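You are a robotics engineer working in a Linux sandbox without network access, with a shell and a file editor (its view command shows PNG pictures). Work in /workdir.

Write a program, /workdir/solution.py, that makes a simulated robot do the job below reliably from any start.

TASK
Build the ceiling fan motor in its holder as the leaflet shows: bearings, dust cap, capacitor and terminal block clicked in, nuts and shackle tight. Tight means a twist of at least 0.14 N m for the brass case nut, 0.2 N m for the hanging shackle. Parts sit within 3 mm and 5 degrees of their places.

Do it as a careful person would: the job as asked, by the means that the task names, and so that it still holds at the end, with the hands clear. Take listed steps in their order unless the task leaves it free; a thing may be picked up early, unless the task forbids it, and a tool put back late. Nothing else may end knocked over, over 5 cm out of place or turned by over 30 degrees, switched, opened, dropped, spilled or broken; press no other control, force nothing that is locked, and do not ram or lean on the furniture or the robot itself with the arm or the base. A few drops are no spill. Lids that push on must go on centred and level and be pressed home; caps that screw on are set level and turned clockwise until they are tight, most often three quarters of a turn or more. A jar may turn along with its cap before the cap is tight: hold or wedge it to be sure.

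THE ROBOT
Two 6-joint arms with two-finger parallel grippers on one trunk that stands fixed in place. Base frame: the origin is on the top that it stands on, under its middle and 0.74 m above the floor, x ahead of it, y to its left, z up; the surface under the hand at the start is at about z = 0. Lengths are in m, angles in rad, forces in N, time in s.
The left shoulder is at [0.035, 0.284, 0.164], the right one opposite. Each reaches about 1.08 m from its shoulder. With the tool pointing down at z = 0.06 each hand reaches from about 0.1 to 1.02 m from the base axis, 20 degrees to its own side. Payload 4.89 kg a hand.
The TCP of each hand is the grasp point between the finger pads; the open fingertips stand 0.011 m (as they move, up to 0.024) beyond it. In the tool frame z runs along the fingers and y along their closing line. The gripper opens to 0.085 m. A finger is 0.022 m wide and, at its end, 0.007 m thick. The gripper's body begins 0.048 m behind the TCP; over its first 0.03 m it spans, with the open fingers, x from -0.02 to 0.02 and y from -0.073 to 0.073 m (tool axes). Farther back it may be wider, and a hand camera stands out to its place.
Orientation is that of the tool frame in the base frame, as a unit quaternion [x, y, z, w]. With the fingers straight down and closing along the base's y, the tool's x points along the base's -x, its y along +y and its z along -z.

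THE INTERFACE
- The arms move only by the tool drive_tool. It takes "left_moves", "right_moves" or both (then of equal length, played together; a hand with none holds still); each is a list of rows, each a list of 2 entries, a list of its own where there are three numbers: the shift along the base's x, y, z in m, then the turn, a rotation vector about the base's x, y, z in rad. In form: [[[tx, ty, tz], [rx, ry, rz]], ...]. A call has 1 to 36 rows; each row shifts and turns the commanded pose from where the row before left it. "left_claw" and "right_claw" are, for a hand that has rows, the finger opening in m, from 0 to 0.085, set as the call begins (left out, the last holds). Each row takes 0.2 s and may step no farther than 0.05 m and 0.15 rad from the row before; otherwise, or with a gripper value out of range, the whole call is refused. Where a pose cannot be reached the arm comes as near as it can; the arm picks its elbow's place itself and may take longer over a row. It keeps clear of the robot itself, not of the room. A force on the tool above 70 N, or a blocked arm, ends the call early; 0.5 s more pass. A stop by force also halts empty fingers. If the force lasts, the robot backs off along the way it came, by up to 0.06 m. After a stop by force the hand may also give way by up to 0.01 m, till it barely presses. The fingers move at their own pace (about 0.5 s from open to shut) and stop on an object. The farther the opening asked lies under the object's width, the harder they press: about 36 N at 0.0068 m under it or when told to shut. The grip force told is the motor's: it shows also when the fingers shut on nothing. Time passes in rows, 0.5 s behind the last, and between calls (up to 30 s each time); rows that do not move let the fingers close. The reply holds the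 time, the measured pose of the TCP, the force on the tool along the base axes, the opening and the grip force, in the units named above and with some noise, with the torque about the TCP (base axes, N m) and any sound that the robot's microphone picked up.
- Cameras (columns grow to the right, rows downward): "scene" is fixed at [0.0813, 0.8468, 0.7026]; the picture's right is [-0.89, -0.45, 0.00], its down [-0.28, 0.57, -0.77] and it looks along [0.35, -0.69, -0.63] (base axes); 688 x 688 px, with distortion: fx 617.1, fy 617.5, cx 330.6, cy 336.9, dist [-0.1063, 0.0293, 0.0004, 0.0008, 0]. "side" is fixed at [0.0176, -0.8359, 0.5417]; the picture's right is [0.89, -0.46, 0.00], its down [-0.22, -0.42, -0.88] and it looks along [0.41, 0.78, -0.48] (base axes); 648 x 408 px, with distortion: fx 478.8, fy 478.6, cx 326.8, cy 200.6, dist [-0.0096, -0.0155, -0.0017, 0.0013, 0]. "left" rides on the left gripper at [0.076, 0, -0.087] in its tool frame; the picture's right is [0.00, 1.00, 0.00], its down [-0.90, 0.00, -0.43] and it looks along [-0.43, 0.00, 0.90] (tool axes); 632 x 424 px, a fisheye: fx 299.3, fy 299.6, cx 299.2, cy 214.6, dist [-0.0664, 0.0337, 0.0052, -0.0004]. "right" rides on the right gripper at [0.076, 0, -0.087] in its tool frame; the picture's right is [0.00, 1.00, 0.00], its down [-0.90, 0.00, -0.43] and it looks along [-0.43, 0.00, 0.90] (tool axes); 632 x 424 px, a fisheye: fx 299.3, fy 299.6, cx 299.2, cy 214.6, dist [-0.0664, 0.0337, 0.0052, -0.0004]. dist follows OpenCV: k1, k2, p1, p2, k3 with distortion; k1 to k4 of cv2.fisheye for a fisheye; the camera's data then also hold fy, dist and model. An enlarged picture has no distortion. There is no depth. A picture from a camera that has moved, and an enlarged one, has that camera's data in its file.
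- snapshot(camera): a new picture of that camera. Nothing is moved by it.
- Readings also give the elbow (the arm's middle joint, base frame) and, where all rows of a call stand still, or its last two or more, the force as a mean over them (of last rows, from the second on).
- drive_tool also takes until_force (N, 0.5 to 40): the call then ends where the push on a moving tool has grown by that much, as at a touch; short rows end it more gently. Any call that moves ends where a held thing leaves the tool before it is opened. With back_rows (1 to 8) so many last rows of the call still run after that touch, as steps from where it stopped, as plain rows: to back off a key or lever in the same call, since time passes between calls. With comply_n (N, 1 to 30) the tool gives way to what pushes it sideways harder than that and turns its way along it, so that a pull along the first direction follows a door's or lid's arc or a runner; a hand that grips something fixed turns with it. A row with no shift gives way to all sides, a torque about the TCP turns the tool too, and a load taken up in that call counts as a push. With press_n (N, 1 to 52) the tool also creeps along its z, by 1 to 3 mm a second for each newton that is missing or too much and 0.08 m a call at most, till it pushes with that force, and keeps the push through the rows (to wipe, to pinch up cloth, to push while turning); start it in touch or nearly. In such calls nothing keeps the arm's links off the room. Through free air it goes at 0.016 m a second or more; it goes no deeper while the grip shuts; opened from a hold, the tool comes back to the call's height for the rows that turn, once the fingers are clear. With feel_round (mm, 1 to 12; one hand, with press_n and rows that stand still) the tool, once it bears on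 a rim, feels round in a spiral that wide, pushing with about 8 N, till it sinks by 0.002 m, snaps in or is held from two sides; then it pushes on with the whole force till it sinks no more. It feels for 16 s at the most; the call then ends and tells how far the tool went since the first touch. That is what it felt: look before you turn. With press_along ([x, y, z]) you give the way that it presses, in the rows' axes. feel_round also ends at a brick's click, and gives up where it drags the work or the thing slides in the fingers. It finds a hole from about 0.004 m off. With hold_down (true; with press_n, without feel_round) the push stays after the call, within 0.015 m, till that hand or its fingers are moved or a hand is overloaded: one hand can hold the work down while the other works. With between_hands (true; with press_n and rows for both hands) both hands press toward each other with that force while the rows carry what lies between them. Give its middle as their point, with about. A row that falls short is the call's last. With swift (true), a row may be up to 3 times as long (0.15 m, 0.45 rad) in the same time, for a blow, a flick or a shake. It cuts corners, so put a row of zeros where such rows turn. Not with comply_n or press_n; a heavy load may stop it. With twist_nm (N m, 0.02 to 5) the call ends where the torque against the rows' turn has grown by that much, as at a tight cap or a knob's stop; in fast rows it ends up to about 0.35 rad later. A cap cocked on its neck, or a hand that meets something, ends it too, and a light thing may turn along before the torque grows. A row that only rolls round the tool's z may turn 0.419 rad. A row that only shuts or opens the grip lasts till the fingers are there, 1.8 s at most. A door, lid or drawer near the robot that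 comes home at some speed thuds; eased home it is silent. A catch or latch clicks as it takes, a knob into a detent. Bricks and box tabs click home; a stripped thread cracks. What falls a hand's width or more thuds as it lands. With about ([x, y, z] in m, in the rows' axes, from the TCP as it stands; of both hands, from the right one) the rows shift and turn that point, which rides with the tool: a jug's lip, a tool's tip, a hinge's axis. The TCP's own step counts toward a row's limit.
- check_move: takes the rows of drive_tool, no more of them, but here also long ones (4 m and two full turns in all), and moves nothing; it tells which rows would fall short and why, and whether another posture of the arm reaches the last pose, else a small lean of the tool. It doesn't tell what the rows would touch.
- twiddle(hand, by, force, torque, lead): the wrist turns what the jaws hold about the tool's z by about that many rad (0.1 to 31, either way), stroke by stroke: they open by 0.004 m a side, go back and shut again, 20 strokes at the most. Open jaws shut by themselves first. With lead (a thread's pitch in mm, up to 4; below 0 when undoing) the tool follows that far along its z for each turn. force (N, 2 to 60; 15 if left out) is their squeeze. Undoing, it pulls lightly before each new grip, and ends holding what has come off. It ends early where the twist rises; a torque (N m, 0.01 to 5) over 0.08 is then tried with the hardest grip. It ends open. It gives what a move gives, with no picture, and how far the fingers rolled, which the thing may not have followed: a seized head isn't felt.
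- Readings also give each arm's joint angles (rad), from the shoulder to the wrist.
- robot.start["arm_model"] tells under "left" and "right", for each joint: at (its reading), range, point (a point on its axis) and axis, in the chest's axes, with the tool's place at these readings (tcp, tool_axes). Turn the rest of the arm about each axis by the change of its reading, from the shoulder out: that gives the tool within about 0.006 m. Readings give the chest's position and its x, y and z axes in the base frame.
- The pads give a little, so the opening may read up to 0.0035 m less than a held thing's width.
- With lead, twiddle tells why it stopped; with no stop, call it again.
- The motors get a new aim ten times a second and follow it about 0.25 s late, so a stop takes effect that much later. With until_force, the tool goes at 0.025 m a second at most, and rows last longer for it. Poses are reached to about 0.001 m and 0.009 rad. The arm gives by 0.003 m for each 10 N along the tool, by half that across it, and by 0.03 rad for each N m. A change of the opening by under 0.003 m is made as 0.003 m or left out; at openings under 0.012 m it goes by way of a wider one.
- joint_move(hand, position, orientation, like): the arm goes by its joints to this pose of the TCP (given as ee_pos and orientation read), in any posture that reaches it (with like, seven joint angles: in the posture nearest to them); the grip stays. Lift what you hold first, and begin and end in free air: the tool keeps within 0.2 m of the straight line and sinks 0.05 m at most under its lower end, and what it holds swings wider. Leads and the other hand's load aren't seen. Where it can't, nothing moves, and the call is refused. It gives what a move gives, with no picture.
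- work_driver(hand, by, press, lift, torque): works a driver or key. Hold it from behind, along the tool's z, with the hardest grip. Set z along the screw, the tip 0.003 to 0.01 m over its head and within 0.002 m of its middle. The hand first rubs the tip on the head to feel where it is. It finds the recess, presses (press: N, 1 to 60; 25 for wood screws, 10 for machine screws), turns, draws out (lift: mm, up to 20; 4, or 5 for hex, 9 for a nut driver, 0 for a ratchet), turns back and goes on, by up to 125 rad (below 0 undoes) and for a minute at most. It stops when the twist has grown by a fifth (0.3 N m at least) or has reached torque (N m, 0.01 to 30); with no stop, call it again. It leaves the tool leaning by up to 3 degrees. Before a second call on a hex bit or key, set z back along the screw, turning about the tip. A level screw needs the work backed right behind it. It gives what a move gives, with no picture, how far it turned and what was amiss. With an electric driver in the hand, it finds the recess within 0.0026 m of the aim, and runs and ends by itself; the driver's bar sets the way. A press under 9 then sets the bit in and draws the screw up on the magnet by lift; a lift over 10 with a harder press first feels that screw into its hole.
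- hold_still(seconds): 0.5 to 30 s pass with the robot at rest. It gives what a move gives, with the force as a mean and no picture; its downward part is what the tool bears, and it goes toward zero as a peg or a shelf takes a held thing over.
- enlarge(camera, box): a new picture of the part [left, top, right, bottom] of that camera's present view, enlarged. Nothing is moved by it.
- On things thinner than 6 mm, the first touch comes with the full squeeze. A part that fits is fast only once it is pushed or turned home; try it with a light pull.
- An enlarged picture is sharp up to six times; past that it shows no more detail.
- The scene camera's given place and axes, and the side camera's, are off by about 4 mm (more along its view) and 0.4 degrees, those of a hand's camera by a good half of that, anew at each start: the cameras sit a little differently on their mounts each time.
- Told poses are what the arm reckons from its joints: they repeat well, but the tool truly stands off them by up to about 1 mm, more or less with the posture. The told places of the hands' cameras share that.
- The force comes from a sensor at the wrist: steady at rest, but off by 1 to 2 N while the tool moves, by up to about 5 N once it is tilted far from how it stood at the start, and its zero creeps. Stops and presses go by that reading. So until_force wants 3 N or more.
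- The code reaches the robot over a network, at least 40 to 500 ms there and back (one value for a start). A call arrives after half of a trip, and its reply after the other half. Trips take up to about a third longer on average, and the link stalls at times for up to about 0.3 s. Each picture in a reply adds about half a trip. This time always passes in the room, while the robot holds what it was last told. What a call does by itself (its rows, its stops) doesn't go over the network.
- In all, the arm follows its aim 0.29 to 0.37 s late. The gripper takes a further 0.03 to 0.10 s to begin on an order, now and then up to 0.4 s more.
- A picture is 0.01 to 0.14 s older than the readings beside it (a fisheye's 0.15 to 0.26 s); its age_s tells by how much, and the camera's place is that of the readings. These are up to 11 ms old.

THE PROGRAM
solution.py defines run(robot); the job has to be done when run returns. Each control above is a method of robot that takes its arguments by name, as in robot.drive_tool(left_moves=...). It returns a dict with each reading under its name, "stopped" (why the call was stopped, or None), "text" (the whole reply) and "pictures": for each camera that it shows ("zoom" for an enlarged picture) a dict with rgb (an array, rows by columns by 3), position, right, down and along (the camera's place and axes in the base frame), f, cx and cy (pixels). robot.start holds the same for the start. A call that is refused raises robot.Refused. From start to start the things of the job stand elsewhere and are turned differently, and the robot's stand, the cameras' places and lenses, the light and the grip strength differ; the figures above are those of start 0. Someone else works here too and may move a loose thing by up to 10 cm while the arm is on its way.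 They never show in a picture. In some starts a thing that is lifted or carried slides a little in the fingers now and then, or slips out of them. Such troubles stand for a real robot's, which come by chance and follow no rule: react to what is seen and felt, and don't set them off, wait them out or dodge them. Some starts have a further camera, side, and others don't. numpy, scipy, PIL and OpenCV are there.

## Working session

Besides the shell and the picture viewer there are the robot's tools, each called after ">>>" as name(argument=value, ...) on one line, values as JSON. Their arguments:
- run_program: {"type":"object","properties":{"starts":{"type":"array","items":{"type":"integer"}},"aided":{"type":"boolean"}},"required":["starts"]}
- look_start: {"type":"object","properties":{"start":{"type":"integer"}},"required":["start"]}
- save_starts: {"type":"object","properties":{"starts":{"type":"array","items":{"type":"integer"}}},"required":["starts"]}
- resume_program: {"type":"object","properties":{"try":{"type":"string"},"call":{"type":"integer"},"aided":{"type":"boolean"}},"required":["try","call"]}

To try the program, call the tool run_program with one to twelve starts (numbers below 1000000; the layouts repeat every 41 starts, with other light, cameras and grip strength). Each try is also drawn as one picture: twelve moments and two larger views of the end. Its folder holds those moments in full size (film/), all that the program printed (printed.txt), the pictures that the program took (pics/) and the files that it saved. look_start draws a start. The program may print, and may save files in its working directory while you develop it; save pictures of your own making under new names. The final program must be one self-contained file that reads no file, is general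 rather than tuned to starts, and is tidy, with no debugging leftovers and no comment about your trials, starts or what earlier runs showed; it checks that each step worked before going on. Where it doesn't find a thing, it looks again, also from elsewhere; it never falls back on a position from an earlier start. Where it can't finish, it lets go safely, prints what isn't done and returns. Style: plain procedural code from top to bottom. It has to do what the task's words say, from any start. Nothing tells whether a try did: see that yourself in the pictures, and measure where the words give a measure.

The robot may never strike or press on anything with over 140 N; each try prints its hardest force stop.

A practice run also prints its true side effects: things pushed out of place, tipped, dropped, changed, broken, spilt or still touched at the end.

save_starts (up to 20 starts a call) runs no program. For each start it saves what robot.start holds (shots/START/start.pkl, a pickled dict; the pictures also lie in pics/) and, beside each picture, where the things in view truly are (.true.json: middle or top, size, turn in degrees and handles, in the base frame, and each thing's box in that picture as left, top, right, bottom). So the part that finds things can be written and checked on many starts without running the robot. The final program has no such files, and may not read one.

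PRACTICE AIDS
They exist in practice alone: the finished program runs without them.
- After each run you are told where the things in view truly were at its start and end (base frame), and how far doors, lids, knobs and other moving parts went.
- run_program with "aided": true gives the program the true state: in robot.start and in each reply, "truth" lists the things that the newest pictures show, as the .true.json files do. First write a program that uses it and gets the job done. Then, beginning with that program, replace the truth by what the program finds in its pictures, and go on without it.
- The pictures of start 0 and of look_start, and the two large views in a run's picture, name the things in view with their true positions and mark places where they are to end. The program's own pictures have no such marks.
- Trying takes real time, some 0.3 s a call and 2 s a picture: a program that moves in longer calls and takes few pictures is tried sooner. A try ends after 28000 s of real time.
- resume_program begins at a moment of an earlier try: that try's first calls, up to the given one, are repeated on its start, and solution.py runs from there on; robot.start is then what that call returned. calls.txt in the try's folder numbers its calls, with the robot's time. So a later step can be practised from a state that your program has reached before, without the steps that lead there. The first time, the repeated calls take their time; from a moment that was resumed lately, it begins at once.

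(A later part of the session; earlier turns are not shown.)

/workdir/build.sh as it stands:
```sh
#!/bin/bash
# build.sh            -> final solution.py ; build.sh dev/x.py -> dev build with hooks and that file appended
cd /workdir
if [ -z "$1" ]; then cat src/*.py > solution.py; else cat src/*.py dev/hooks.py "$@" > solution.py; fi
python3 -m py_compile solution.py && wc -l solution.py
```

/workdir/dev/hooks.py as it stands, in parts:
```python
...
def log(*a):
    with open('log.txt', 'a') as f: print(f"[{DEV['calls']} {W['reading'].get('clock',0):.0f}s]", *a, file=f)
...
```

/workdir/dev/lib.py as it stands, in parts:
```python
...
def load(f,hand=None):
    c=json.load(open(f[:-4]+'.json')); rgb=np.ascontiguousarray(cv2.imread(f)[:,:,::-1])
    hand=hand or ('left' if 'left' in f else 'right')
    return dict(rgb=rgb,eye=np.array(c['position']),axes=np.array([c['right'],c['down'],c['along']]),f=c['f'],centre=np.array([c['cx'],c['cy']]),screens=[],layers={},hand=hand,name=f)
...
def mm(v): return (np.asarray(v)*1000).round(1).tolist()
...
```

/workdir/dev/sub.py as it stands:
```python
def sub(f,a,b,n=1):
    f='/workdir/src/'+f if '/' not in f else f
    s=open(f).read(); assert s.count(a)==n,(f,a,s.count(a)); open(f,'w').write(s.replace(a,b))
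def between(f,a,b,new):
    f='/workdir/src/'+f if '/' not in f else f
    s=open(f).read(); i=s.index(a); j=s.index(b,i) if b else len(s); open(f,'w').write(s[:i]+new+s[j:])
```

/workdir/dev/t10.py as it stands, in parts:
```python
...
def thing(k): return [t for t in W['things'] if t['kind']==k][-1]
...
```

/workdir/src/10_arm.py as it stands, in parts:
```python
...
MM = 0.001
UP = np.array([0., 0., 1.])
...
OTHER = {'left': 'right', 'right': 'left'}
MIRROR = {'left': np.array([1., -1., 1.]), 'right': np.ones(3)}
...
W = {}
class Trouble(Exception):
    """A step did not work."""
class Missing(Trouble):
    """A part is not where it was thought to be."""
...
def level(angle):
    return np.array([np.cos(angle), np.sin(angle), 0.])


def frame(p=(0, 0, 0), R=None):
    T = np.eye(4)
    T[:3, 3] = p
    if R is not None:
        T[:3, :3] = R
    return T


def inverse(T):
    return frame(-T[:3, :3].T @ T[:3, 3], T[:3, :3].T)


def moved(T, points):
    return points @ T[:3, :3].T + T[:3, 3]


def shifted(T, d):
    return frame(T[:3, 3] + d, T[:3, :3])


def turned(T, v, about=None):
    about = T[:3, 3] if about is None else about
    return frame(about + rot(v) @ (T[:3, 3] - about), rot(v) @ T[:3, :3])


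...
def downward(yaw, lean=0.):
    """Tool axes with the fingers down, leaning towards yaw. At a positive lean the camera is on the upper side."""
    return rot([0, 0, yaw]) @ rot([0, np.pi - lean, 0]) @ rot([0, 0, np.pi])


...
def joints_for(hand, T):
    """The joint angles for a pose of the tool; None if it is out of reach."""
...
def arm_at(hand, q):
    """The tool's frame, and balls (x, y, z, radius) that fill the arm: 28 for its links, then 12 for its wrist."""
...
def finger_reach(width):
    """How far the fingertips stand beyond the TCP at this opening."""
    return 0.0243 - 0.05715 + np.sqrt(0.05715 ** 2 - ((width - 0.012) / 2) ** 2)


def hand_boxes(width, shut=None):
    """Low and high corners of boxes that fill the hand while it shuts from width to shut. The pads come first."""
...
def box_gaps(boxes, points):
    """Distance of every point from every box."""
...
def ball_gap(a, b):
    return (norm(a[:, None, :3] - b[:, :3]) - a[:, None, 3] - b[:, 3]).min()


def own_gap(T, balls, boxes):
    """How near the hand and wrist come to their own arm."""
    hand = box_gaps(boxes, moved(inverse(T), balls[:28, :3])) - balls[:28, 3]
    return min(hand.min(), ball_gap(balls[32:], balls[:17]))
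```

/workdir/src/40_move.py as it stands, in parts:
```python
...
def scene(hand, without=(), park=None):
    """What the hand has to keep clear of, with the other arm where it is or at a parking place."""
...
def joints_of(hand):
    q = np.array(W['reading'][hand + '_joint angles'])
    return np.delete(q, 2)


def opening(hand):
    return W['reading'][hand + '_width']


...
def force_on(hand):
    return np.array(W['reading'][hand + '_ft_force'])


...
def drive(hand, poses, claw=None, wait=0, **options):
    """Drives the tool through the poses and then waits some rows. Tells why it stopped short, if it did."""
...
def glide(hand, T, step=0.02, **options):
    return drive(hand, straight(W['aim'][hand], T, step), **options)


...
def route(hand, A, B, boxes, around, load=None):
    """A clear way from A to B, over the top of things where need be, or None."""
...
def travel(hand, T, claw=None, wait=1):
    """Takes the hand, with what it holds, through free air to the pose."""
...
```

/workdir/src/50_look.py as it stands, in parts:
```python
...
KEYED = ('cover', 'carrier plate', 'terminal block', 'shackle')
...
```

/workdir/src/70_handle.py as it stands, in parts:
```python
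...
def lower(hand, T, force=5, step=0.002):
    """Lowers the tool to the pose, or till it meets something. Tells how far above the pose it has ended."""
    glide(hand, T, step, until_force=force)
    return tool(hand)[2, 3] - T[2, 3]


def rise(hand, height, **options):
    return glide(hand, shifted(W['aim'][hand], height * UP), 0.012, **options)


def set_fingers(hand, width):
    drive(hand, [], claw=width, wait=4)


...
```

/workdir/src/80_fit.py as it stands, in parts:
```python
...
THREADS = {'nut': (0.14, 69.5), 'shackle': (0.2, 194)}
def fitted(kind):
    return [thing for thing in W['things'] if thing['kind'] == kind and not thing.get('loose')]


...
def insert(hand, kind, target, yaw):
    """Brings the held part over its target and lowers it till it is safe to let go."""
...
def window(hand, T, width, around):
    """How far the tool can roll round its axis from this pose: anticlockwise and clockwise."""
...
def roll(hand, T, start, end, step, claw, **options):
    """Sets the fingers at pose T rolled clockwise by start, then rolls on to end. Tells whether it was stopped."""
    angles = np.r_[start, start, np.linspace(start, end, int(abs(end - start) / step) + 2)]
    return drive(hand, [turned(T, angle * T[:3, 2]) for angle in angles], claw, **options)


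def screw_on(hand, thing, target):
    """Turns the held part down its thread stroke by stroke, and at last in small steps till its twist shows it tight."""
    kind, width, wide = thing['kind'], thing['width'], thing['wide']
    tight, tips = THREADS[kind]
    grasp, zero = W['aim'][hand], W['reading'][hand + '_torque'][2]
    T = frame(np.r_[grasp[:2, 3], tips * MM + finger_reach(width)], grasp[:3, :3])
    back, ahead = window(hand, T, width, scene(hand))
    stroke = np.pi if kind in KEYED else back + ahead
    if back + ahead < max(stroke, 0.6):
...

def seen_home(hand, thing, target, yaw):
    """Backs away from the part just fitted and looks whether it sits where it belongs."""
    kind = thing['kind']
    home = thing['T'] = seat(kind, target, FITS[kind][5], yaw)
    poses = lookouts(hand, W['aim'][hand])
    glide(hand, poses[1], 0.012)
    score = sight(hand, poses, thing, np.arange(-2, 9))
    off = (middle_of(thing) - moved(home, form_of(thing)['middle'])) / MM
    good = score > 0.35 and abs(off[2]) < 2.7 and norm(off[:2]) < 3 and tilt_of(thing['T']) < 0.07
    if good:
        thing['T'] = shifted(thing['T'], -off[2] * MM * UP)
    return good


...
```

```bash
cd /workdir; cut -c1-330 runs/035_start0/log.txt
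```

```text
[533 1368s] shackle [366.8, 30.0, 162.8] -34.4 tool -125.2 [ 0.754  0.117  1.724  1.843  1.573 -0.202]
[533 1368s] q [ 0.72387578  0.1364106   1.76989974  1.90631035  1.57079633 -0.24579633]
[536 1375s] gripped R [367.3, 30.0, 214.4] q6 -0.251 M [-0.04, -0.09, 0.01] F [-0.4, 0.7, 2.4] w 24.2 | L [481.7, 497.2, 366.4] F [0.1, -0.4, -0.1] M [0.03, 0.0, 0.0]
[537 1378s] turn 0.3 {'twist_nm': 0.3} None R [367.5, 29.8, 214.4] q6 0.049 M [0.01, -0.06, 0.06] F [-0.5, 0.4, 0.9] w 24.2 | L [481.7, 497.2, 366.4] F [0.2, -0.1, -0.3] M [0.0, 0.02, 0.0]
[538 1380s]    drive_tool {'twist_nm': 0.3, 'press_n': 25} -> [] [368.0, 29.9, 214.6] F [0.0, 0.2, 23.4] M [0.03, -0.4, 0.08] w 0.0242
[538 1380s] turn 0.3 {'twist_nm': 0.3, 'press_n': 25} None R [368.3, 30.6, 213.9] q6 0.353 M [0.03, -0.4, 0.08] F [0.0, 0.2, 23.4] w 24.2 | L [481.7, 497.1, 366.6] F [0.1, -0.4, -0.3] M [0.05, 0.0, 0.0]
[539 1382s] unloaded R [368.2, 30.6, 213.9] q6 0.356 M [0.04, -0.35, 0.01] F [0.3, 0.1, 23.1] w 24.2 | L [481.7, 497.1, 366.6] F [0.3, -0.3, -0.2] M [0.02, 0.03, -0.01]
[539 1382s] 90.0 -65.0 (None, np.float64(0.029086264967918392), np.float32(0.0058403327))
[539 1382s] 90.0 -75.0 (None, np.float64(0.04620489031076431), np.float32(0.008780443))
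[539 1382s] 90.0 -55.0 (array([ 0.04234855, -0.14548479,  2.51112358,  2.4260272 ,  0.6121445 ,
       -1.49705367]), np.float64(0.011267478764057155), np.float32(0.0043260767))
[539 1382s] 105.0 -65.0 (array([-0.0110968 ,  0.0079632 ,  2.75643043,  3.25332731,  0.49918058,
       -1.0260048 ]), np.float64(0.024544765969001153), np.float32(0.005764126))
[539 1382s] 105.0 -75.0 (None, None, np.float32(0.008836728))
[539 1382s] 105.0 -55.0 (array([ 0.08547852, -0.15129707,  2.66444723,  2.96557979,  0.69156197,
       -1.00786907]), np.float64(0.009320038557052608), np.float32(0.0043563405))
[539 1382s] 120.0 -65.0 (None, None, np.float32(0.0057588033))
[539 1382s] 120.0 -75.0 (None, None, np.float32(0.009126282))
[539 1382s] 120.0 -55.0 (array([ 0.22392929, -0.08096927,  2.73603104,  3.4256936 ,  0.92636634,
       -0.55409347]), np.float64(0.00958691835403442), np.float32(0.0036406328))
[539 1382s] 75.0 -65.0 (array([-0.00699511,  0.00514288,  2.31841424,  1.80585438,  0.50790803,
       -2.14843282]), np.float64(0.03334307968616485), np.float32(0.0056688352))
[539 1382s] 75.0 -75.0 (None, np.float64(0.050246152281761165), np.float32(0.009195234))
[539 1382s] 75.0 -55.0 (array([ 0.0572216 , -0.04734317,  2.30940653,  1.97968265,  0.6400429 ,
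       -1.91788349]), np.float64(0.015713255107402797), np.float32(0.0035729313))
[539 1382s] 135.0 -65.0 (array([ 0.42686581,  0.27627815,  2.78988763,  4.17493797,  1.24715213,
       -0.1570626 ]), None, np.float32(0.0077443756))
[539 1382s] 135.0 -75.0 (None, None, np.float32(0.010328681))
[539 1382s] 135.0 -55.0 (array([ 4.67238910e-01,  3.65289198e-03,  2.72299728e+00,  3.66218409e+00,
        1.31165970e+00, -1.86705959e-01]), None, np.float32(0.005167965))
[540 1388s] every row is in reach
[542 1394s] left near R [368.2, 30.6, 213.9] q6 0.354 M [0.06, -0.31, -0.01] F [0.3, 0.2, 23.0] w 24.2 | L [366.9, 73.8, 187.3] F [0.0, 2.4, 0.6] M [-0.18, 0.04, 0.01]
[543 1398s] touch 0.5
[544 1401s]    drive_tool {'press_n': 15, 'press_along': [0, 0, -1], 'hold_down': True} -> [] [367.7, 74.0, 170.6] F [0.4, 4.2, 14.4] M [-0.32, 0.11, -0.04] w 0.0125
[544 1401s] press 15 R [368.0, 30.7, 213.9] q6 0.356 M [-0.02, -0.14, 0.02] F [-1.4, 0.7, 0.4] w 24.2 | L [367.5, 74.4, 171.7] F [0.4, 4.2, 14.4] M [-0.32, 0.11, -0.04]
[545 1403s] turn 0.2 {'twist_nm': 0.3} None R [367.8, 30.5, 213.8] q6 0.555 M [-0.15, -0.18, 0.14] F [-0.7, 0.0, 0.6] w 24.2 | L [367.7, 74.3, 171.7] F [1.4, 4.3, 14.4] M [-0.34, 0.1, -0.11]
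[546 1404s] turn 0.2 {'twist_nm': 0.3} None R [367.7, 30.7, 214.0] q6 0.756 M [-0.24, -0.22, 0.15] F [-1.1, 0.1, 0.9] w 24.2 | L [367.8, 74.3, 171.7] F [1.6, 4.0, 14.5] M [-0.31, 0.06, -0.05]
[547 1406s] turn 0.2 {'twist_nm': 0.3} None R [368.0, 31.0, 214.0] q6 0.956 M [-0.13, -0.07, 0.13] F [-3.2, 0.5, 0.5] w 24.2 | L [368.4, 74.6, 171.5] F [2.9, 4.4, 13.8] M [-0.3, 0.05, -0.01]
[548 1409s]    drive_tool {'press_n': 30, 'press_along': [0, 0, -1], 'hold_down': True} -> [] [369.1, 74.3, 169.6] F [-2.2, 5.7, 29.4] M [-0.56, 0.18, -0.07] w 0.0125
[548 1409s] press 30 R [368.0, 31.0, 213.9] q6 0.962 M [-0.14, -0.06, 0.02] F [-0.8, 1.6, 0.6] w 24.2 | L [368.9, 74.7, 170.7] F [-2.2, 5.7, 29.4] M [-0.56, 0.18, -0.07]
[549 1412s] turn 0.2 {'twist_nm': 0.3} None R [367.7, 30.6, 213.9] q6 1.159 M [-0.31, 0.05, 0.04] F [-1.4, -0.1, 0.6] w 24.2 | L [369.4, 74.8, 170.7] F [0.1, 6.4, 30.5] M [-0.44, 0.21, -0.09]
[550 1414s]    drive_tool {'twist_nm': 0.3} -> ['stopped in row 4 (right hand): the torque grew by the amount asked; the commanded pose is now the measured one'] [367.2, 30.5, 214.7] F [-2.1, 1.0, 0.4] M [-0.08, -0.11, -0.01] w 0.0242
[550 1414s] turn 0.2 {'twist_nm': 0.3} stopped in row 4 (right hand): the torque grew by the amount asked; the commanded pose is now the measured one R [367.5, 31.2, 214.0] q6 1.318 M [-0.08, -0.11, -0.01] F [-2.1, 1.0, 0.4] w 24.2 | L [369.9, 75.2, 170.5] F [2.6, 6.5, 29.7] M [-0.42, 0.08, 0.06]
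[551 1416s]    drive_tool {'twist_nm': 0.3} -> ['stopped in row 3 (right hand): the torque grew by the amount asked; the commanded pose is now the measured one'] [366.3, 30.5, 214.7] F [-1.9, 0.8, 0.7] M [0.0, -0.13, -0.02] w 0.0242
[551 1416s] turn 0.2 {'twist_nm': 0.3} stopped in row 3 (right hand): the torque grew by the amount asked; the commanded pose is now the measured one R [366.6, 31.2, 214.0] q6 1.353 M [0.0, -0.13, -0.02] F [-1.9, 0.8, 0.7] w 24.2 | L [370.0, 75.1, 170.5] F [2.9, 6.3, 29.0] M [-0.44, 0.03, 0.11]
[552 1418s]    drive_tool {'press_n': 45, 'press_along': [0, 0, -1], 'hold_down': True} -> [] [370.7, 74.8, 168.8] F [0.3, 8.5, 44.8] M [-0.63, 0.13, -0.04] w 0.009
[552 1418s] press 45 R [366.9, 31.3, 214.0] q6 1.349 M [-0.02, -0.09, 0.05] F [-0.2, 1.5, 0.6] w 24.2 | L [370.5, 75.2, 169.9] F [0.3, 8.5, 44.8] M [-0.63, 0.13, -0.04]
[553 1420s]    drive_tool {'twist_nm': 0.3} -> ['stopped in row 3 (right hand): the torque grew by the amount asked; the commanded pose is now the measured one'] [366.3, 31.1, 214.8] F [-0.6, 1.5, 0.5] M [-0.02, -0.04, -0.08] w 0.0242
[553 1420s] turn 0.2 {'twist_nm': 0.3} stopped in row 3 (right hand): the torque grew by the amount asked; the commanded pose is now the measured one R [366.6, 31.8, 214.1] q6 1.393 M [-0.02, -0.04, -0.08] F [-0.6, 1.5, 0.5] w 24.2 | L [371.2, 75.4, 169.6] F [2.2, 7.9, 43.7] M [-0.55, 0.08, 0.1]
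[554 1421s]    drive_tool {'twist_nm': 0.3} -> ['stopped in row 3 (right hand): the torque grew by the amount asked; the commanded pose is now the measured one'] [366.0, 31.4, 214.8] F [-1.4, 1.4, 0.5] M [-0.06, -0.08, -0.06] w 0.0242
[554 1421s] turn 0.2 {'twist_nm': 0.3} stopped in row 3 (right hand): the torque grew by the amount asked; the commanded pose is now the measured one R [366.3, 32.1, 214.1] q6 1.44 M [-0.06, -0.08, -0.06] F [-1.4, 1.4, 0.5] w 24.2 | L [371.4, 75.5, 169.5] F [4.0, 8.8, 43.9] M [-0.56, 0.01, 0.15]
[555 1423s]    drive_tool {'twist_nm': 0.3} -> ['stopped in row 3 (right hand): the torque grew by the amount asked; the commanded pose is now the measured one'] [365.7, 31.8, 214.8] F [-1.7, 1.4, 0.5] M [-0.04, -0.14, -0.06] w 0.0242
[555 1423s] turn 0.2 {'twist_nm': 0.3} stopped in row 3 (right hand): the torque grew by the amount asked; the commanded pose is now the measured one R [366.0, 32.5, 214.1] q6 1.47 M [-0.04, -0.14, -0.06] F [-1.7, 1.4, 0.5] w 24.2 | L [371.5, 75.5, 169.4] F [4.9, 8.5, 43.3] M [-0.6, -0.06, 0.2]
[555 1423s] == checkpoint held real 816s cpu 1s
```

```bash
cd /workdir
cat dev/t13.py dev/f13.py; cat dev/lib.py; cat dev/t6.py; cat dev/truth.py
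```

```text
exec(open('/workdir/dev/lib.py').read())
Z={'red bearing':23.5,'rotor ring':37,'stator':21,'spacer':58.8,'cover':42,'washer':52,'nut':52,'blue bearing':76,'dust cap':74,'carrier plate':92.9,'terminal block':96.9,'capacitor':95.9,'sleeve':120.7,'canopy':93.7,'shackle':162}
PARTS = ['red bearing', 'rotor ring', 'stator', 'spacer', 'cover'] + ['washer'] * 3 + ['nut'] * 3 + ['blue bearing', 'dust cap', 'carrier plate', 'terminal block', 'capacitor', 'sleeve', 'canopy', 'shackle']
for s in map(int,sys.argv[1:]):
    th=pickle.load(open(f'/workdir/dev/found{s}.pkl','rb'))
    for t in th:
        if t['kind'] in GRIPS: t['loose']=True
        if t['kind'] in ('stator',): t['T'][2,3]=.0045
    W.update(things=th,case=th[0],held={},parked={'left':0,'right':0}); W['surroundings']=surroundings(); W['wall']=th[0]['T'][0,3]+WALL
    W['reading']={h+'_joint angles':np.insert(PARKS[0],2,0) for h in HANDS}
    C=th[0]['T']; out=[]; t0=time.time(); n=0
    for k in PARTS:
        c=[t for t in th if t['kind']==k and t.get('loose')]
        if not c: out.append(k[:5]+' MISSING'); continue
        t=c[0]; G=shifted(C,Z[k]*MM*UP); yaws=range(0,360,15)
        if k in('washer','nut'): G=G@frame(np.r_[STUDS[n%3],0]*MM); n+=1
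        if k=='cover': yaws=(0,120,240)
        if k in('terminal block','capacitor'):
            P=[u for u in th if u['kind']=='carrier plate'][0]['T']; G=P@frame((-.024 if k[0]=='t' else .025,0,.003)); yaws=(0,180) if k[0]=='t' else yaws
        goals=[(0,G@frame(R=rot(np.radians(y)*UP))) for y in yaws]
        o=k[:5]; t1=time.time()
        for i in range(4):
            p=plan_grip(t,lambda h,g:goals,True)
            if p: o+=f" {p['hand'][0]}{p['park']} {p['lean']} c{p['cost']:.1f}"; break
            p=plan_move(t)
            if not p: o+=' STUCK'+str(mm(middle_of(t))); break
            o+=f" mv({p['hand'][0]}{p['park']} {p['lean']} c{p['cost']:.1f})"; t['T']=p['goal']
        t['T']=p['goal'] if p else G; t['loose']=False
        out.append(o+(f' {time.time()-t1:.0f}s' if time.time()-t1>3 else ''))
    print(s,f'{time.time()-t0:.0f}s',' | '.join(out),flush=True)
import sys
for l in sys.stdin:
    print(l.split()[:2],[p.strip() for p in l.split('|') if 'STUCK' in p or p.count('mv')>1 or 'MISS' in p or (p.count('mv') and p.strip()[:3] not in ('nut','sha'))], l.split('|')[5])
import os; os.environ["OPENBLAS_NUM_THREADS"]="1"; import cv2; cv2.setNumThreads(1)
import glob, json, time, os, sys, pickle
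for f in sorted(glob.glob('/workdir/src/*.py')): exec(compile(open(f).read(), f, 'exec'))
W['shapes']=SH=build_shapes(); W['bench']={}
def load(f,hand=None):
    c=json.load(open(f[:-4]+'.json')); rgb=np.ascontiguousarray(cv2.imread(f)[:,:,::-1])
    hand=hand or ('left' if 'left' in f else 'right')
    return dict(rgb=rgb,eye=np.array(c['position']),axes=np.array([c['right'],c['down'],c['along']]),f=c['f'],centre=np.array([c['cx'],c['cy']]),screens=[],layers={},hand=hand,name=f)
def overlay(form,T,pic,size=420,crop=True):
    _,uv,n,l=outline(form,T,pic,3000)
    c=project(pic,moved(T,form['middle'])); r=form['size']*1.15*pic['f']/norm(moved(T,form['middle'])-pic['eye'])
    if not crop: c=np.array([316,316.]); r=316
    k=size/2/r; im=cv2.warpAffine(pic['rgb'][:,:,::-1].copy(),np.array([[k,0,size/2-k*c[0]],[0,k,size/2-k*c[1]]]),(size,size),flags=2)
    im=(255*(im/255.)**.75).astype(np.uint8)
    for p in (uv-c)*k+size/2: cv2.circle(im,(int(p[0]*8),int(p[1]*8)),6,(0,255,0),-1,cv2.LINE_AA,3)
    return im
def sheet(ims,cols):
    ims=list(ims)
    while len(ims)%cols: ims.append(0*ims[0])
    cv2.imwrite('/workdir/dev/m.png',np.vstack([np.hstack(ims[i:i+cols]) for i in range(0,len(ims),cols)]))
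def label(im,t): cv2.putText(im,t,(2,12),0,.42,(0,255,255),1); return im
sys.path.insert(0,'/workdir/dev')
from truth import truth
NAMES={'bright rotor ring':'rotor ring','rewound stator':'stator','brass spacer':'spacer','small copper-brown cover':'cover','case washer':'washer','blue carrier plate':'carrier plate','black rubber sleeve':'sleeve','copper-brown canopy':'canopy','red-sealed bearing':'red bearing','brass case nut':'nut','blue-sealed bearing':'blue bearing','steel dust cap':'dust cap'}
def survey_dir(s): return '/workdir/runs/007_start0' if s==0 else f'/workdir/runs/008_start{s}'
def lp(d,n):
    p=pickle.load(open(f'{d}/p{n:03d}.pkl','rb')); p['rgb']=np.ascontiguousarray(cv2.imread(f'{d}/p{n:03d}.jpg')[:,:,::-1]); p['layers']={}; W['bench'].update(p['bench']); return p
def state(d,name=''):
    s=pickle.load(open(sorted(glob.glob(f'{d}/state_*{name}*.pkl'))[-1],'rb')); W.update(s['W']); return s
def mm(v): return (np.asarray(v)*1000).round(1).tolist()
def deg(v): return np.degrees(v).round(1).tolist()
exec(open('/workdir/dev/t4.py').read().split("if __name__")[0])
ims=[]
G=[['case'],['cover'],['canopy'],['stator'],['rotor ring'],['carrier plate'],['blue bearing','red bearing','dust cap']+['washer']*2,['tray'],['stand'],['washer']*3,['capacitor','shackle','terminal block','sleeve','spacer']+['nut']*3]
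for s in map(int,sys.argv[1:]):
    pics=survey_pics(s); W.pop('case',None); tr=truth(s); things=[]; out=[]; t0=time.time()
    for g in G:
        f=find(g,pics,things); things+=f
        if g==['tray']: things=[t for t in things if t['kind']!='washer']
        if g==['case']: W['case']=f[0]; things.append(dict(kind='holder',T=f[0]['T']))
    for k in KINDS:
        f=[t for t in things if t['kind']==k]
        ts=[np.array(t['centre']) for t in tr if NAMES.get(t['name'])==k]
        e=[min(norm((middle_of(a)-t)[:2]) for t in ts) for a in f] if ts else []
        out.append(k[:4]+' '+'/'.join(f"{a['score']*100:.0f}" for a in f)+('' if max(e,default=0)<.006 else f' !{max(e)*1000:.0f}'))
        if k in('shackle','terminal block','tray','stand') and f:
            c=middle_of(f[0]); p=min([p for p in pics if in_view(p,c[None],20)[0]] or pics,key=lambda p:norm((p['eye']-c)[:2])); ims.append(label(overlay(SH[k],f[0]['T'],p,120),str(s)))
    print(s,f'{time.time()-t0:.0f}s',' '.join(out),flush=True)
    pickle.dump(things,open(f'/workdir/dev/found{s}.pkl','wb'))
sheet(ims,11)
import json,glob,pickle
def truth(s):
    T={}
    for f in glob.glob(f'/workdir/shots/{s}/pics/*.true.json'):
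        for t in json.load(open(f))['things']:
            T[(t['name'],tuple(t['centre']))]=t
    return list(T.values())
```

```bash
cd /workdir; for r in 027 028 029 030; do echo == $r; grep -c . runs/${r}_start0/log.txt; done; cut -c1-200 runs/029_start0/log.txt | tail -70
```

```text
== 027
99
== 028
63
== 029
78
== 030
22
[356 918s] == checkpoint nut_near real 291s cpu 1s
[357 922s]    drive_tool {'twist_nm': 0.1, 'right_claw': 0.0} -> [] [439.8, 28.5, 94.3] F [-3.6, -2.4, 1.2] M [0.08, -0.05, 0.02] w 0.0199
[357 922s] total 35.14 35.7
[358 925s] == checkpoint nut_near real 308s cpu 1s
[359 928s]    drive_tool {'twist_nm': 0.1, 'right_claw': 0.0} -> [] [440.0, 28.8, 94.2] F [0.7, -1.4, 0.4] M [0.03, -0.11, 0.02] w 0.0199
[359 928s] total 36.64 35.6
[360 931s] == checkpoint nut_near real 323s cpu 1s
[361 935s]    drive_tool {'twist_nm': 0.1, 'right_claw': 0.0} -> [] [439.9, 28.8, 94.2] F [-0.4, -0.2, 0.7] M [0.03, -0.05, 0.04] w 0.0199
[361 935s] total 38.14 35.6
[362 938s] == checkpoint nut_near real 340s cpu 1s
[363 940s]    drive_tool {'twist_nm': 0.1, 'right_claw': 0.0} -> ['stopped in row 6 (right hand): the torque grew by the amount asked; the commanded pose is now the measured one'] [439.8, 29.0, 95.1] 
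[363 940s] total 38.36 36.3
[364 942s] static -0.02
[365 944s]    drive_tool {'twist_nm': 0.1, 'right_claw': 0.0} -> ['stopped in row 5 (right hand): the torque grew by the amount asked; the commanded pose is now the measured one'] [439.8, 29.0, 95.1] 
[365 944s] total 38.42 35.8
[366 945s] static -0.01
[367 947s]    drive_tool {'twist_nm': 0.1, 'right_claw': 0.0} -> ['stopped in row 6 (right hand): the torque grew by the amount asked; the commanded pose is now the measured one'] [439.7, 28.9, 95.0] 
[367 947s] total 38.58 36.0
[368 949s] static -0.02
[369 950s]    drive_tool {'twist_nm': 0.1, 'right_claw': 0.0} -> ['stopped in row 5 (right hand): the torque grew by the amount asked; the commanded pose is now the measured one'] [439.7, 28.9, 95.0] 
[369 950s] total 38.62 35.6
[370 952s] static 0.0
[371 954s]    drive_tool {'twist_nm': 0.1, 'right_claw': 0.0} -> ['stopped in row 5 (right hand): the torque grew by the amount asked; the commanded pose is now the measured one'] [439.7, 28.9, 95.0] 
[371 954s] total 38.63 35.7
[372 956s] static -0.03
[373 957s]    drive_tool {'twist_nm': 0.1, 'right_claw': 0.0} -> ['stopped in row 5 (right hand): the torque grew by the amount asked; the commanded pose is now the measured one'] [439.7, 28.9, 95.0] 
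[373 957s] total 38.65 35.1
[374 959s] static -0.01
[375 961s]    drive_tool {'twist_nm': 0.1, 'right_claw': 0.0} -> ['stopped in row 5 (right hand): the torque grew by the amount asked; the commanded pose is now the measured one'] [439.7, 28.9, 95.0] 
[375 961s] total 38.69 35.0
[376 962s] static -0.02
[377 964s]    drive_tool {'twist_nm': 0.1, 'right_claw': 0.0} -> ['stopped in row 5 (right hand): the torque grew by the amount asked; the commanded pose is now the measured one'] [439.7, 28.9, 95.0] 
[377 964s] total 38.7 35.6
[378 966s] static -0.03
[379 968s]    drive_tool {'twist_nm': 0.1, 'right_claw': 0.0} -> ['stopped in row 5 (right hand): the torque grew by the amount asked; the commanded pose is now the measured one'] [439.7, 28.9, 95.0] 
[379 968s] total 38.71 35.9
[380 969s] static -0.04
[381 971s]    drive_tool {'twist_nm': 0.1, 'right_claw': 0.0} -> ['stopped in row 5 (right hand): the torque grew by the amount asked; the commanded pose is now the measured one'] [439.7, 29.0, 95.0] 
[381 971s] total 38.73 36.0
[382 973s] static 0.0
[383 974s]    drive_tool {'twist_nm': 0.1, 'right_claw': 0.0} -> ['stopped in row 5 (right hand): the torque grew by the amount asked; the commanded pose is now the measured one'] [439.7, 29.0, 95.0] 
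[383 974s] total 38.74 35.7
[384 976s] static 0.01
[385 978s]    drive_tool {'twist_nm': 0.1, 'right_claw': 0.0} -> ['stopped in row 5 (right hand): the torque grew by the amount asked; the commanded pose is now the measured one'] [439.7, 29.0, 95.0] 
[385 978s] total 38.75 35.5
[386 980s] static -0.02
[387 981s]    drive_tool {'twist_nm': 0.1, 'right_claw': 0.0} -> ['stopped in row 5 (right hand): the torque grew by the amount asked; the commanded pose is now the measured one'] [439.7, 29.0, 95.0] 
[387 981s] total 38.76 35.9
[388 983s] static -0.02
[389 985s]    drive_tool {'twist_nm': 0.1, 'right_claw': 0.0} -> ['stopped in row 5 (right hand): the torque grew by the amount asked; the commanded pose is now the measured one'] [439.6, 29.0, 95.0] 
[389 985s] total 38.78 36.1
[390 986s] static -0.01
[390 986s] == checkpoint nut_snug real 481s cpu 1s
[392 989s] 0 -2.272 0.1 [-0.2 -0.1  0.9] 36.1
[393 991s] 1 -2.229 0.1 [0.1 0.1 0.8] 35.7
[394 994s] 2 -2.19 0.09 [ 0.  -0.2  0.8] 36.2
[395 996s] 3 -2.154 0.13 [ 0.3 -0.5  0.8] 36.3
[396 998s] 4 -2.11 0.13 [-0.4 -0.3  0.7] 36.1
[397 1000s] 5 -2.072 0.14 [ 0.2 -0.6  1. ] 35.7
[398 1002s] 6 -2.033 0.12 [-0.2 -0.3  0.8] 35.9
[399 1005s] 7 -1.99 0.11 [0.  0.1 0.7] 35.8
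[400 1007s] 8 -1.955 0.16 [ 0.  -0.3  0.8] 35.9
[401 1009s] 9 -1.911 0.16 [ 0.2 -0.7  1. ] 36.3
[402 1011s] 10 -1.876 0.18 [-0.1 -0.4  0.7] 36.3
[403 1014s] 11 -1.834 0.18 [ 0.  -0.2  0.9] 35.3
[404 1016s] 12 -1.792 0.18 [-0.5  0.1  0.9] 35.9
[405 1018s] 13 -1.754 0.17 [-0.7 -0.3  1.1] 35.4
[406 1020s] 14 -1.714 0.15 [ 0.7 -0.7  0.8] 35.6
[407 1022s] 15 -1.677 0.18 [-0.4  0.4  1.1] 35.7
[408 1024s] 0.0
```

```bash
cd /workdir; cut -c1-200 runs/030_start0/log.txt | tail -50; sed -n '/^def run/,$p' runs/030_start0/solution.py | tail -40
```

```text
[391 986s] []
[393 990s] 0 -2.114 0.11 [0.  0.1 1.1] 35.8 []
[395 993s] 1 -1.915 0.14 [-0.1  0.1  0.7] 35.6 []
[397 996s] 2 -1.714 0.2 [ 0.  -0.1  0.9] 35.4 []
[399 999s] 3 -1.511 0.14 [-0.3  0.1  0.8] 35.7 []
[401 1003s] open 0.0 []
[404 1008s] 4 -2.714 0.18 [ 0.  -0.1  0.8] 35.9 []
[406 1011s] 5 -2.515 0.13 [-0.1  0.   1. ] 35.9 []
[408 1014s] 6 -2.313 0.15 [-0.2 -0.2  0.9] 35.6 []
[410 1018s] 7 -2.114 0.18 [-1.7  3.6  0.9] 36.2 []
[412 1021s] 8 -1.911 0.08 [0.1 0.4 0.6] 35.9 []
[414 1024s] 9 -1.717 0.19 [-0.3  0.1  0.9] 35.5 []
[416 1027s] 10 -1.517 0.17 [-0.4  0.3  1. ] 35.3 []
[418 1030s] open -0.01 []
[421 1036s] 11 -2.716 0.2 [-0.5 -0.5  1.2] 35.8 []
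[423 1039s] 12 -2.508 0.16 [-0.5 -0.2  1.1] 36.0 []
[425 1042s] 13 -2.311 0.06 [-0.5  0.   0.7] 36.6 []
[427 1045s] 14 -2.114 0.2 [-0.5  0.   0.7] 36.4 []
[429 1048s] 15 -1.909 0.16 [-0.4  0.1  0.9] 35.7 []
[431 1052s] 16 -1.71 0.12 [-0.4 -0.1  0.7] 35.9 []
[433 1055s] 17 -1.511 0.2 [-1.3  2.3  0.7] 35.7 []
[434 1058s] -0.01
def run(robot):
    try:
        restore(robot)
        hand, thing, target, yaw = W['fit']
        def room(): return window(hand, W['aim'][hand], 0.02, scene(hand, [thing]))
        def true():
            r = call('snapshot', camera=hand)
            return [{k: v for k, v in t.items() if k not in ('box', 'size', 'name')} for t in r['truth'] if 'nut' in t['name'] and t.get('middle', [0, 0, 0])[2] > 0.05]
        log(true())
        for k in range(18):
            back, ahead = room()
            if ahead < 0.25: roll(hand, -back, 0.4, 0.028); log('open', twist(hand), true()); set_fingers(hand, 0)
            roll(hand, 0.2, 0.07, None, wait=2); log(k, joints_of(hand)[5], twist(hand), force_on(hand), W['reading'][hand + '_grasp_force'], true())
        set_fingers(hand, 0.028); log(twist(hand))
    except Exception:
        log(traceback.format_exc())
```

```bash
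cd /workdir; cat > dev/t18.py <<'EOF'
exec(open('/workdir/dev/lib.py').read())
def pts(boxes):
    out=[]
    for lo,hi in boxes:
        g=np.stack(np.meshgrid(*[np.linspace(a,b,int((b-a)/0.005)+2) for a,b in zip(lo,hi)]),-1).reshape(-1,3); out.append(g)
    return np.vstack(out)
for lean in (45,50,55,60,65):
    R=downward(np.pi/2,-np.radians(lean)); P=frame(np.array([0,.031,.149])-R@(0.011,0,finger_reach(.012)),R)
    p=moved(P,pts(hand_boxes(.012)))
    wr=moved(P,np.array([(0,0,-.242+s) for s in np.linspace(-.025,.09,5)]))
    g=[];gw=[]
    for yaw in np.radians(np.arange(0,360,5)):
        T=frame((0,0,.218),downward(yaw)); b=hand_boxes(.05,.024)
        g.append(box_gaps(b,moved(inverse(T),p)).min()); gw.append(box_gaps(b,moved(inverse(T),wr)).min()-.045)
    print(lean,mm(min(g)),mm(min(gw)))
for s in range(13):
    th=pickle.load(open(f'/workdir/dev/found{s}.pkl','rb')); print(s,mm(th[0]['T'][:2,3]),end=' ')
print()
for x in (.33,.37,.42):
  for y in (-.06,0,.06):
    ok=[]
    for lean in (55,60,50,65):
      for yaw in range(50,140,10):
        R=downward(np.radians(yaw),-np.radians(lean)); P=frame(np.array([x,y,.149])+.031*level(np.radians(yaw))-R@(0.011,0,finger_reach(.012)),R)
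        B=shifted(P,.02*UP-.12*R[:,2]); q=joints_for('left',P); q2=joints_for('left',B)
        if q is not None and q2 is not None:
            o=arm_at('right',joints_for('right',frame((x,y,.218),downward(np.pi))))[1]
            b=arm_at('left',q)[1]
            if own_gap(P,b,hand_boxes(.012))>.022 and own_gap(B,arm_at('left',q2)[1],hand_boxes(.012))>.022: ok.append((lean,yaw,int(1000*ball_gap(b,o))))
    print(x,y,ok[:9])
EOF
python3 dev/t18.py
```

```text
45 0.0 3.0999999046325684
50 0.0 17.399999618530273
55 2.0 31.700000762939453
60 12.300000190734863 46.0
65 17.899999618530273 60.099998474121094
0 [365.0, 29.3] 1 [366.2, -24.1] 2 [368.5, -19.2] 3 [367.4, -19.9] 4 [313.8, -71.2] 5 [364.8, -119.5] 6 [315.2, -119.0] 7 [363.2, -19.3] 8 [361.3, -119.0] 9 [311.4, 32.5] 10 [314.3, -21.6] 11 [367.5, -15.6] 12 [368.0, -18.0] 
0.33 -0.06 [(55, 50, 112), (55, 60, 112), (55, 70, 112), (55, 80, 112), (55, 90, 112), (55, 100, 112), (55, 110, 112), (55, 120, 112), (55, 130, 112)]
0.33 0 [(55, 50, 112), (55, 60, 112), (55, 70, 112), (55, 80, 112), (55, 90, 112), (55, 100, 112), (55, 110, 112), (55, 120, 112), (60, 50, 126)]
0.33 0.06 [(55, 50, 112), (55, 60, 112), (55, 70, 112), (55, 80, 112), (55, 90, 112), (55, 100, 112), (60, 50, 124), (60, 60, 126), (60, 70, 126)]
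0.37 -0.06 [(55, 50, 112), (55, 60, 112), (55, 70, 112), (55, 80, 112), (55, 90, 112), (55, 100, 112), (55, 110, 112), (55, 120, 112), (55, 130, 112)]
0.37 0 [(55, 50, 112), (55, 60, 112), (55, 70, 112), (55, 80, 112), (55, 90, 112), (55, 100, 112), (55, 110, 112), (55, 120, 112), (55, 130, 112)]
0.37 0.06 [(55, 50, 111), (55, 60, 112), (55, 70, 112), (55, 80, 112), (55, 90, 112), (55, 100, 112), (55, 110, 112), (60, 50, 124), (60, 60, 126)]
0.42 -0.06 [(55, 50, 112), (55, 60, 112), (55, 70, 112), (55, 80, 112), (55, 90, 112), (55, 100, 112), (55, 110, 112), (55, 120, 112), (55, 130, 112)]
0.42 0 [(55, 50, 112), (55, 60, 112), (55, 70, 112), (55, 80, 112), (55, 90, 112), (55, 100, 112), (55, 110, 112), (55, 120, 112), (55, 130, 112)]
0.42 0.06 [(55, 50, 110), (55, 60, 112), (55, 70, 112), (55, 80, 112), (55, 90, 112), (55, 100, 112), (55, 110, 112), (55, 120, 112), (55, 130, 112)]
```

```bash
cd /workdir; cat dev/sub.py; cat > /tmp/ed.py <<'EOF'
import sys; sys.path.insert(0,'/workdir/dev')
from sub import *
between('src/80_fit.py', 'def screw_on(', 'def seen_home(', '''def hold_canopy(hand):
    """Presses on the canopy's shoulder. That jams it on the shaft, which would else turn along with the shackle.

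    Gives the pose to which the hand has to withdraw."""
    top, boxes, around = moved(fitted('canopy')[0]['T'], 0.054 * UP), hand_boxes(0.012), scene(hand)
    for lean, yaw in [(lean, yaw) for lean in (64, 60) for yaw in (80, 70, 90, 60, 100, 50, 110, 120)]:
        side = -np.radians(yaw) * MIRROR[hand][1]
        R = downward(side, -np.radians(lean))
        T = frame(top + 0.031 * level(side) - R @ (0.011, 0, finger_reach(0.012)), R)
        away = shifted(T, 0.02 * UP - 0.14 * R[:, 2])
        if joints_for(hand, T) is not None and route(hand, W['aim'][hand], away, hand_boxes(0.085, 0.012), around):
            travel(hand, away, claw=0.012)
            glide(hand, shifted(T, 0.012 * UP), 0.01, until_force=8)
            log('canopy touch', mm(lower(hand, shifted(T, -0.006 * UP), 4, 0.001) - 0.006))
            drive(hand, [], wait=8, press_n=35, press_along=[0, 0, -1], hold_down=True)
            return away
    raise Trouble('the canopy cannot be held')


def tighten(hand, thing, T, back, ahead):
    """Turns the held part down its thread stroke by stroke, and at last in small steps. Tells the twists it met.

    T: where the hand takes hold anew. back, ahead: how far it has room to roll."""
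    kind, width, grasp = thing['kind'], thing['width'], W['aim'][hand]
    stroke, wide = (np.pi, 0.045) if kind in KEYED else (back + ahead, thing['wide'])
    angle, rolled, twists, zeros = 0., 0., np.zeros(1), [W['reading'][hand + '_torque'][2]]
    tight = THREADS[kind][0]
    while rolled < 60 and (twists > 1.45 * tight).sum() < 2 and (twists > 0.08).sum() < (10 if max(twists) > 1.2 * tight else 20):
        if angle > ahead - 0.1:
            W['held'].pop(hand, None)
            if grasp is not T or kind in KEYED:
                drive(hand, [], claw=wide, wait=3)
                glide(hand, turned(T, angle * T[:3, 2]), 0.002)
            roll(hand, T, angle, angle - stroke, 0.4, wide)
            grasp, angle = T, angle - stroke
            zeros.append(W['reading'][hand + '_torque'][2])
        seated, before = max(twists[-3:]) > 0.08, joints_of(hand)[5]
        limit, end = 0.3 if seated else 0.14, min(ahead, angle + (0.25 if seated else stroke))
        stopped = roll(hand, grasp, angle, end, 0.07 if seated else 0.3, 0., wait=2, twist_nm=limit)
        gone = joints_of(hand)[5] - before
        angle, rolled = angle + gone, rolled + max(gone, 0.1)
        twist = W['reading'][hand + '_torque'][2] - np.mean(zeros)
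        twists = np.r_[twists, (limit if seated else 0.1) if stopped and 'torque' in stopped else twist]
        log('rolled', round(rolled, 2), 'twist', round(twists[-1], 3), mm(opening(hand)), force_on(hand))
        if abs(opening(hand) - width) > 0.004:
            raise Missing(f'the {kind} has left the fingers')
    return twists


def screw_on(hand, thing):
    """Screws the held part on till it is tight, and lets go of it."""
    kind, grasp, other = thing['kind'], W['aim'][hand], OTHER[hand]
    tight, tips = THREADS[kind]
    T = frame(np.r_[grasp[:2, 3], tips * MM + finger_reach(thing['width'])], grasp[:3, :3])
    back, ahead = window(hand, T, thing['width'], scene(hand))
    log('window', back, ahead)
    if back + ahead < (np.pi if kind in KEYED else 0.6):
        raise Trouble(f'no room to turn the {kind}')
    away = hold_canopy(other) if kind == 'shackle' else None
    try:
        twists = tighten(hand, thing, T, back, ahead)
    finally:
        W['held'].pop(hand, None)
        set_fingers(hand, thing['wide'])
        if away is not None:
            rise(other, 0.025)
            glide(other, away)
    if max(twists) < tight:
        raise Trouble(f'the {kind} took a twist of only {max(twists):.2f} N m')


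''')
sub('src/80_fit.py', 'screw_on(hand, thing, target)', 'screw_on(hand, thing)')
EOF
python3 /tmp/ed.py && ./build.sh dev/e12.py
```

```text
def sub(f,a,b,n=1):
    f='/workdir/src/'+f if '/' not in f else f
    s=open(f).read(); assert s.count(a)==n,(f,a,s.count(a)); open(f,'w').write(s.replace(a,b))
def between(f,a,b,new):
    f='/workdir/src/'+f if '/' not in f else f
    s=open(f).read(); i=s.index(a); j=s.index(b,i) if b else len(s); open(f,'w').write(s[:i]+new+s[j:])
2134 solution.py
```

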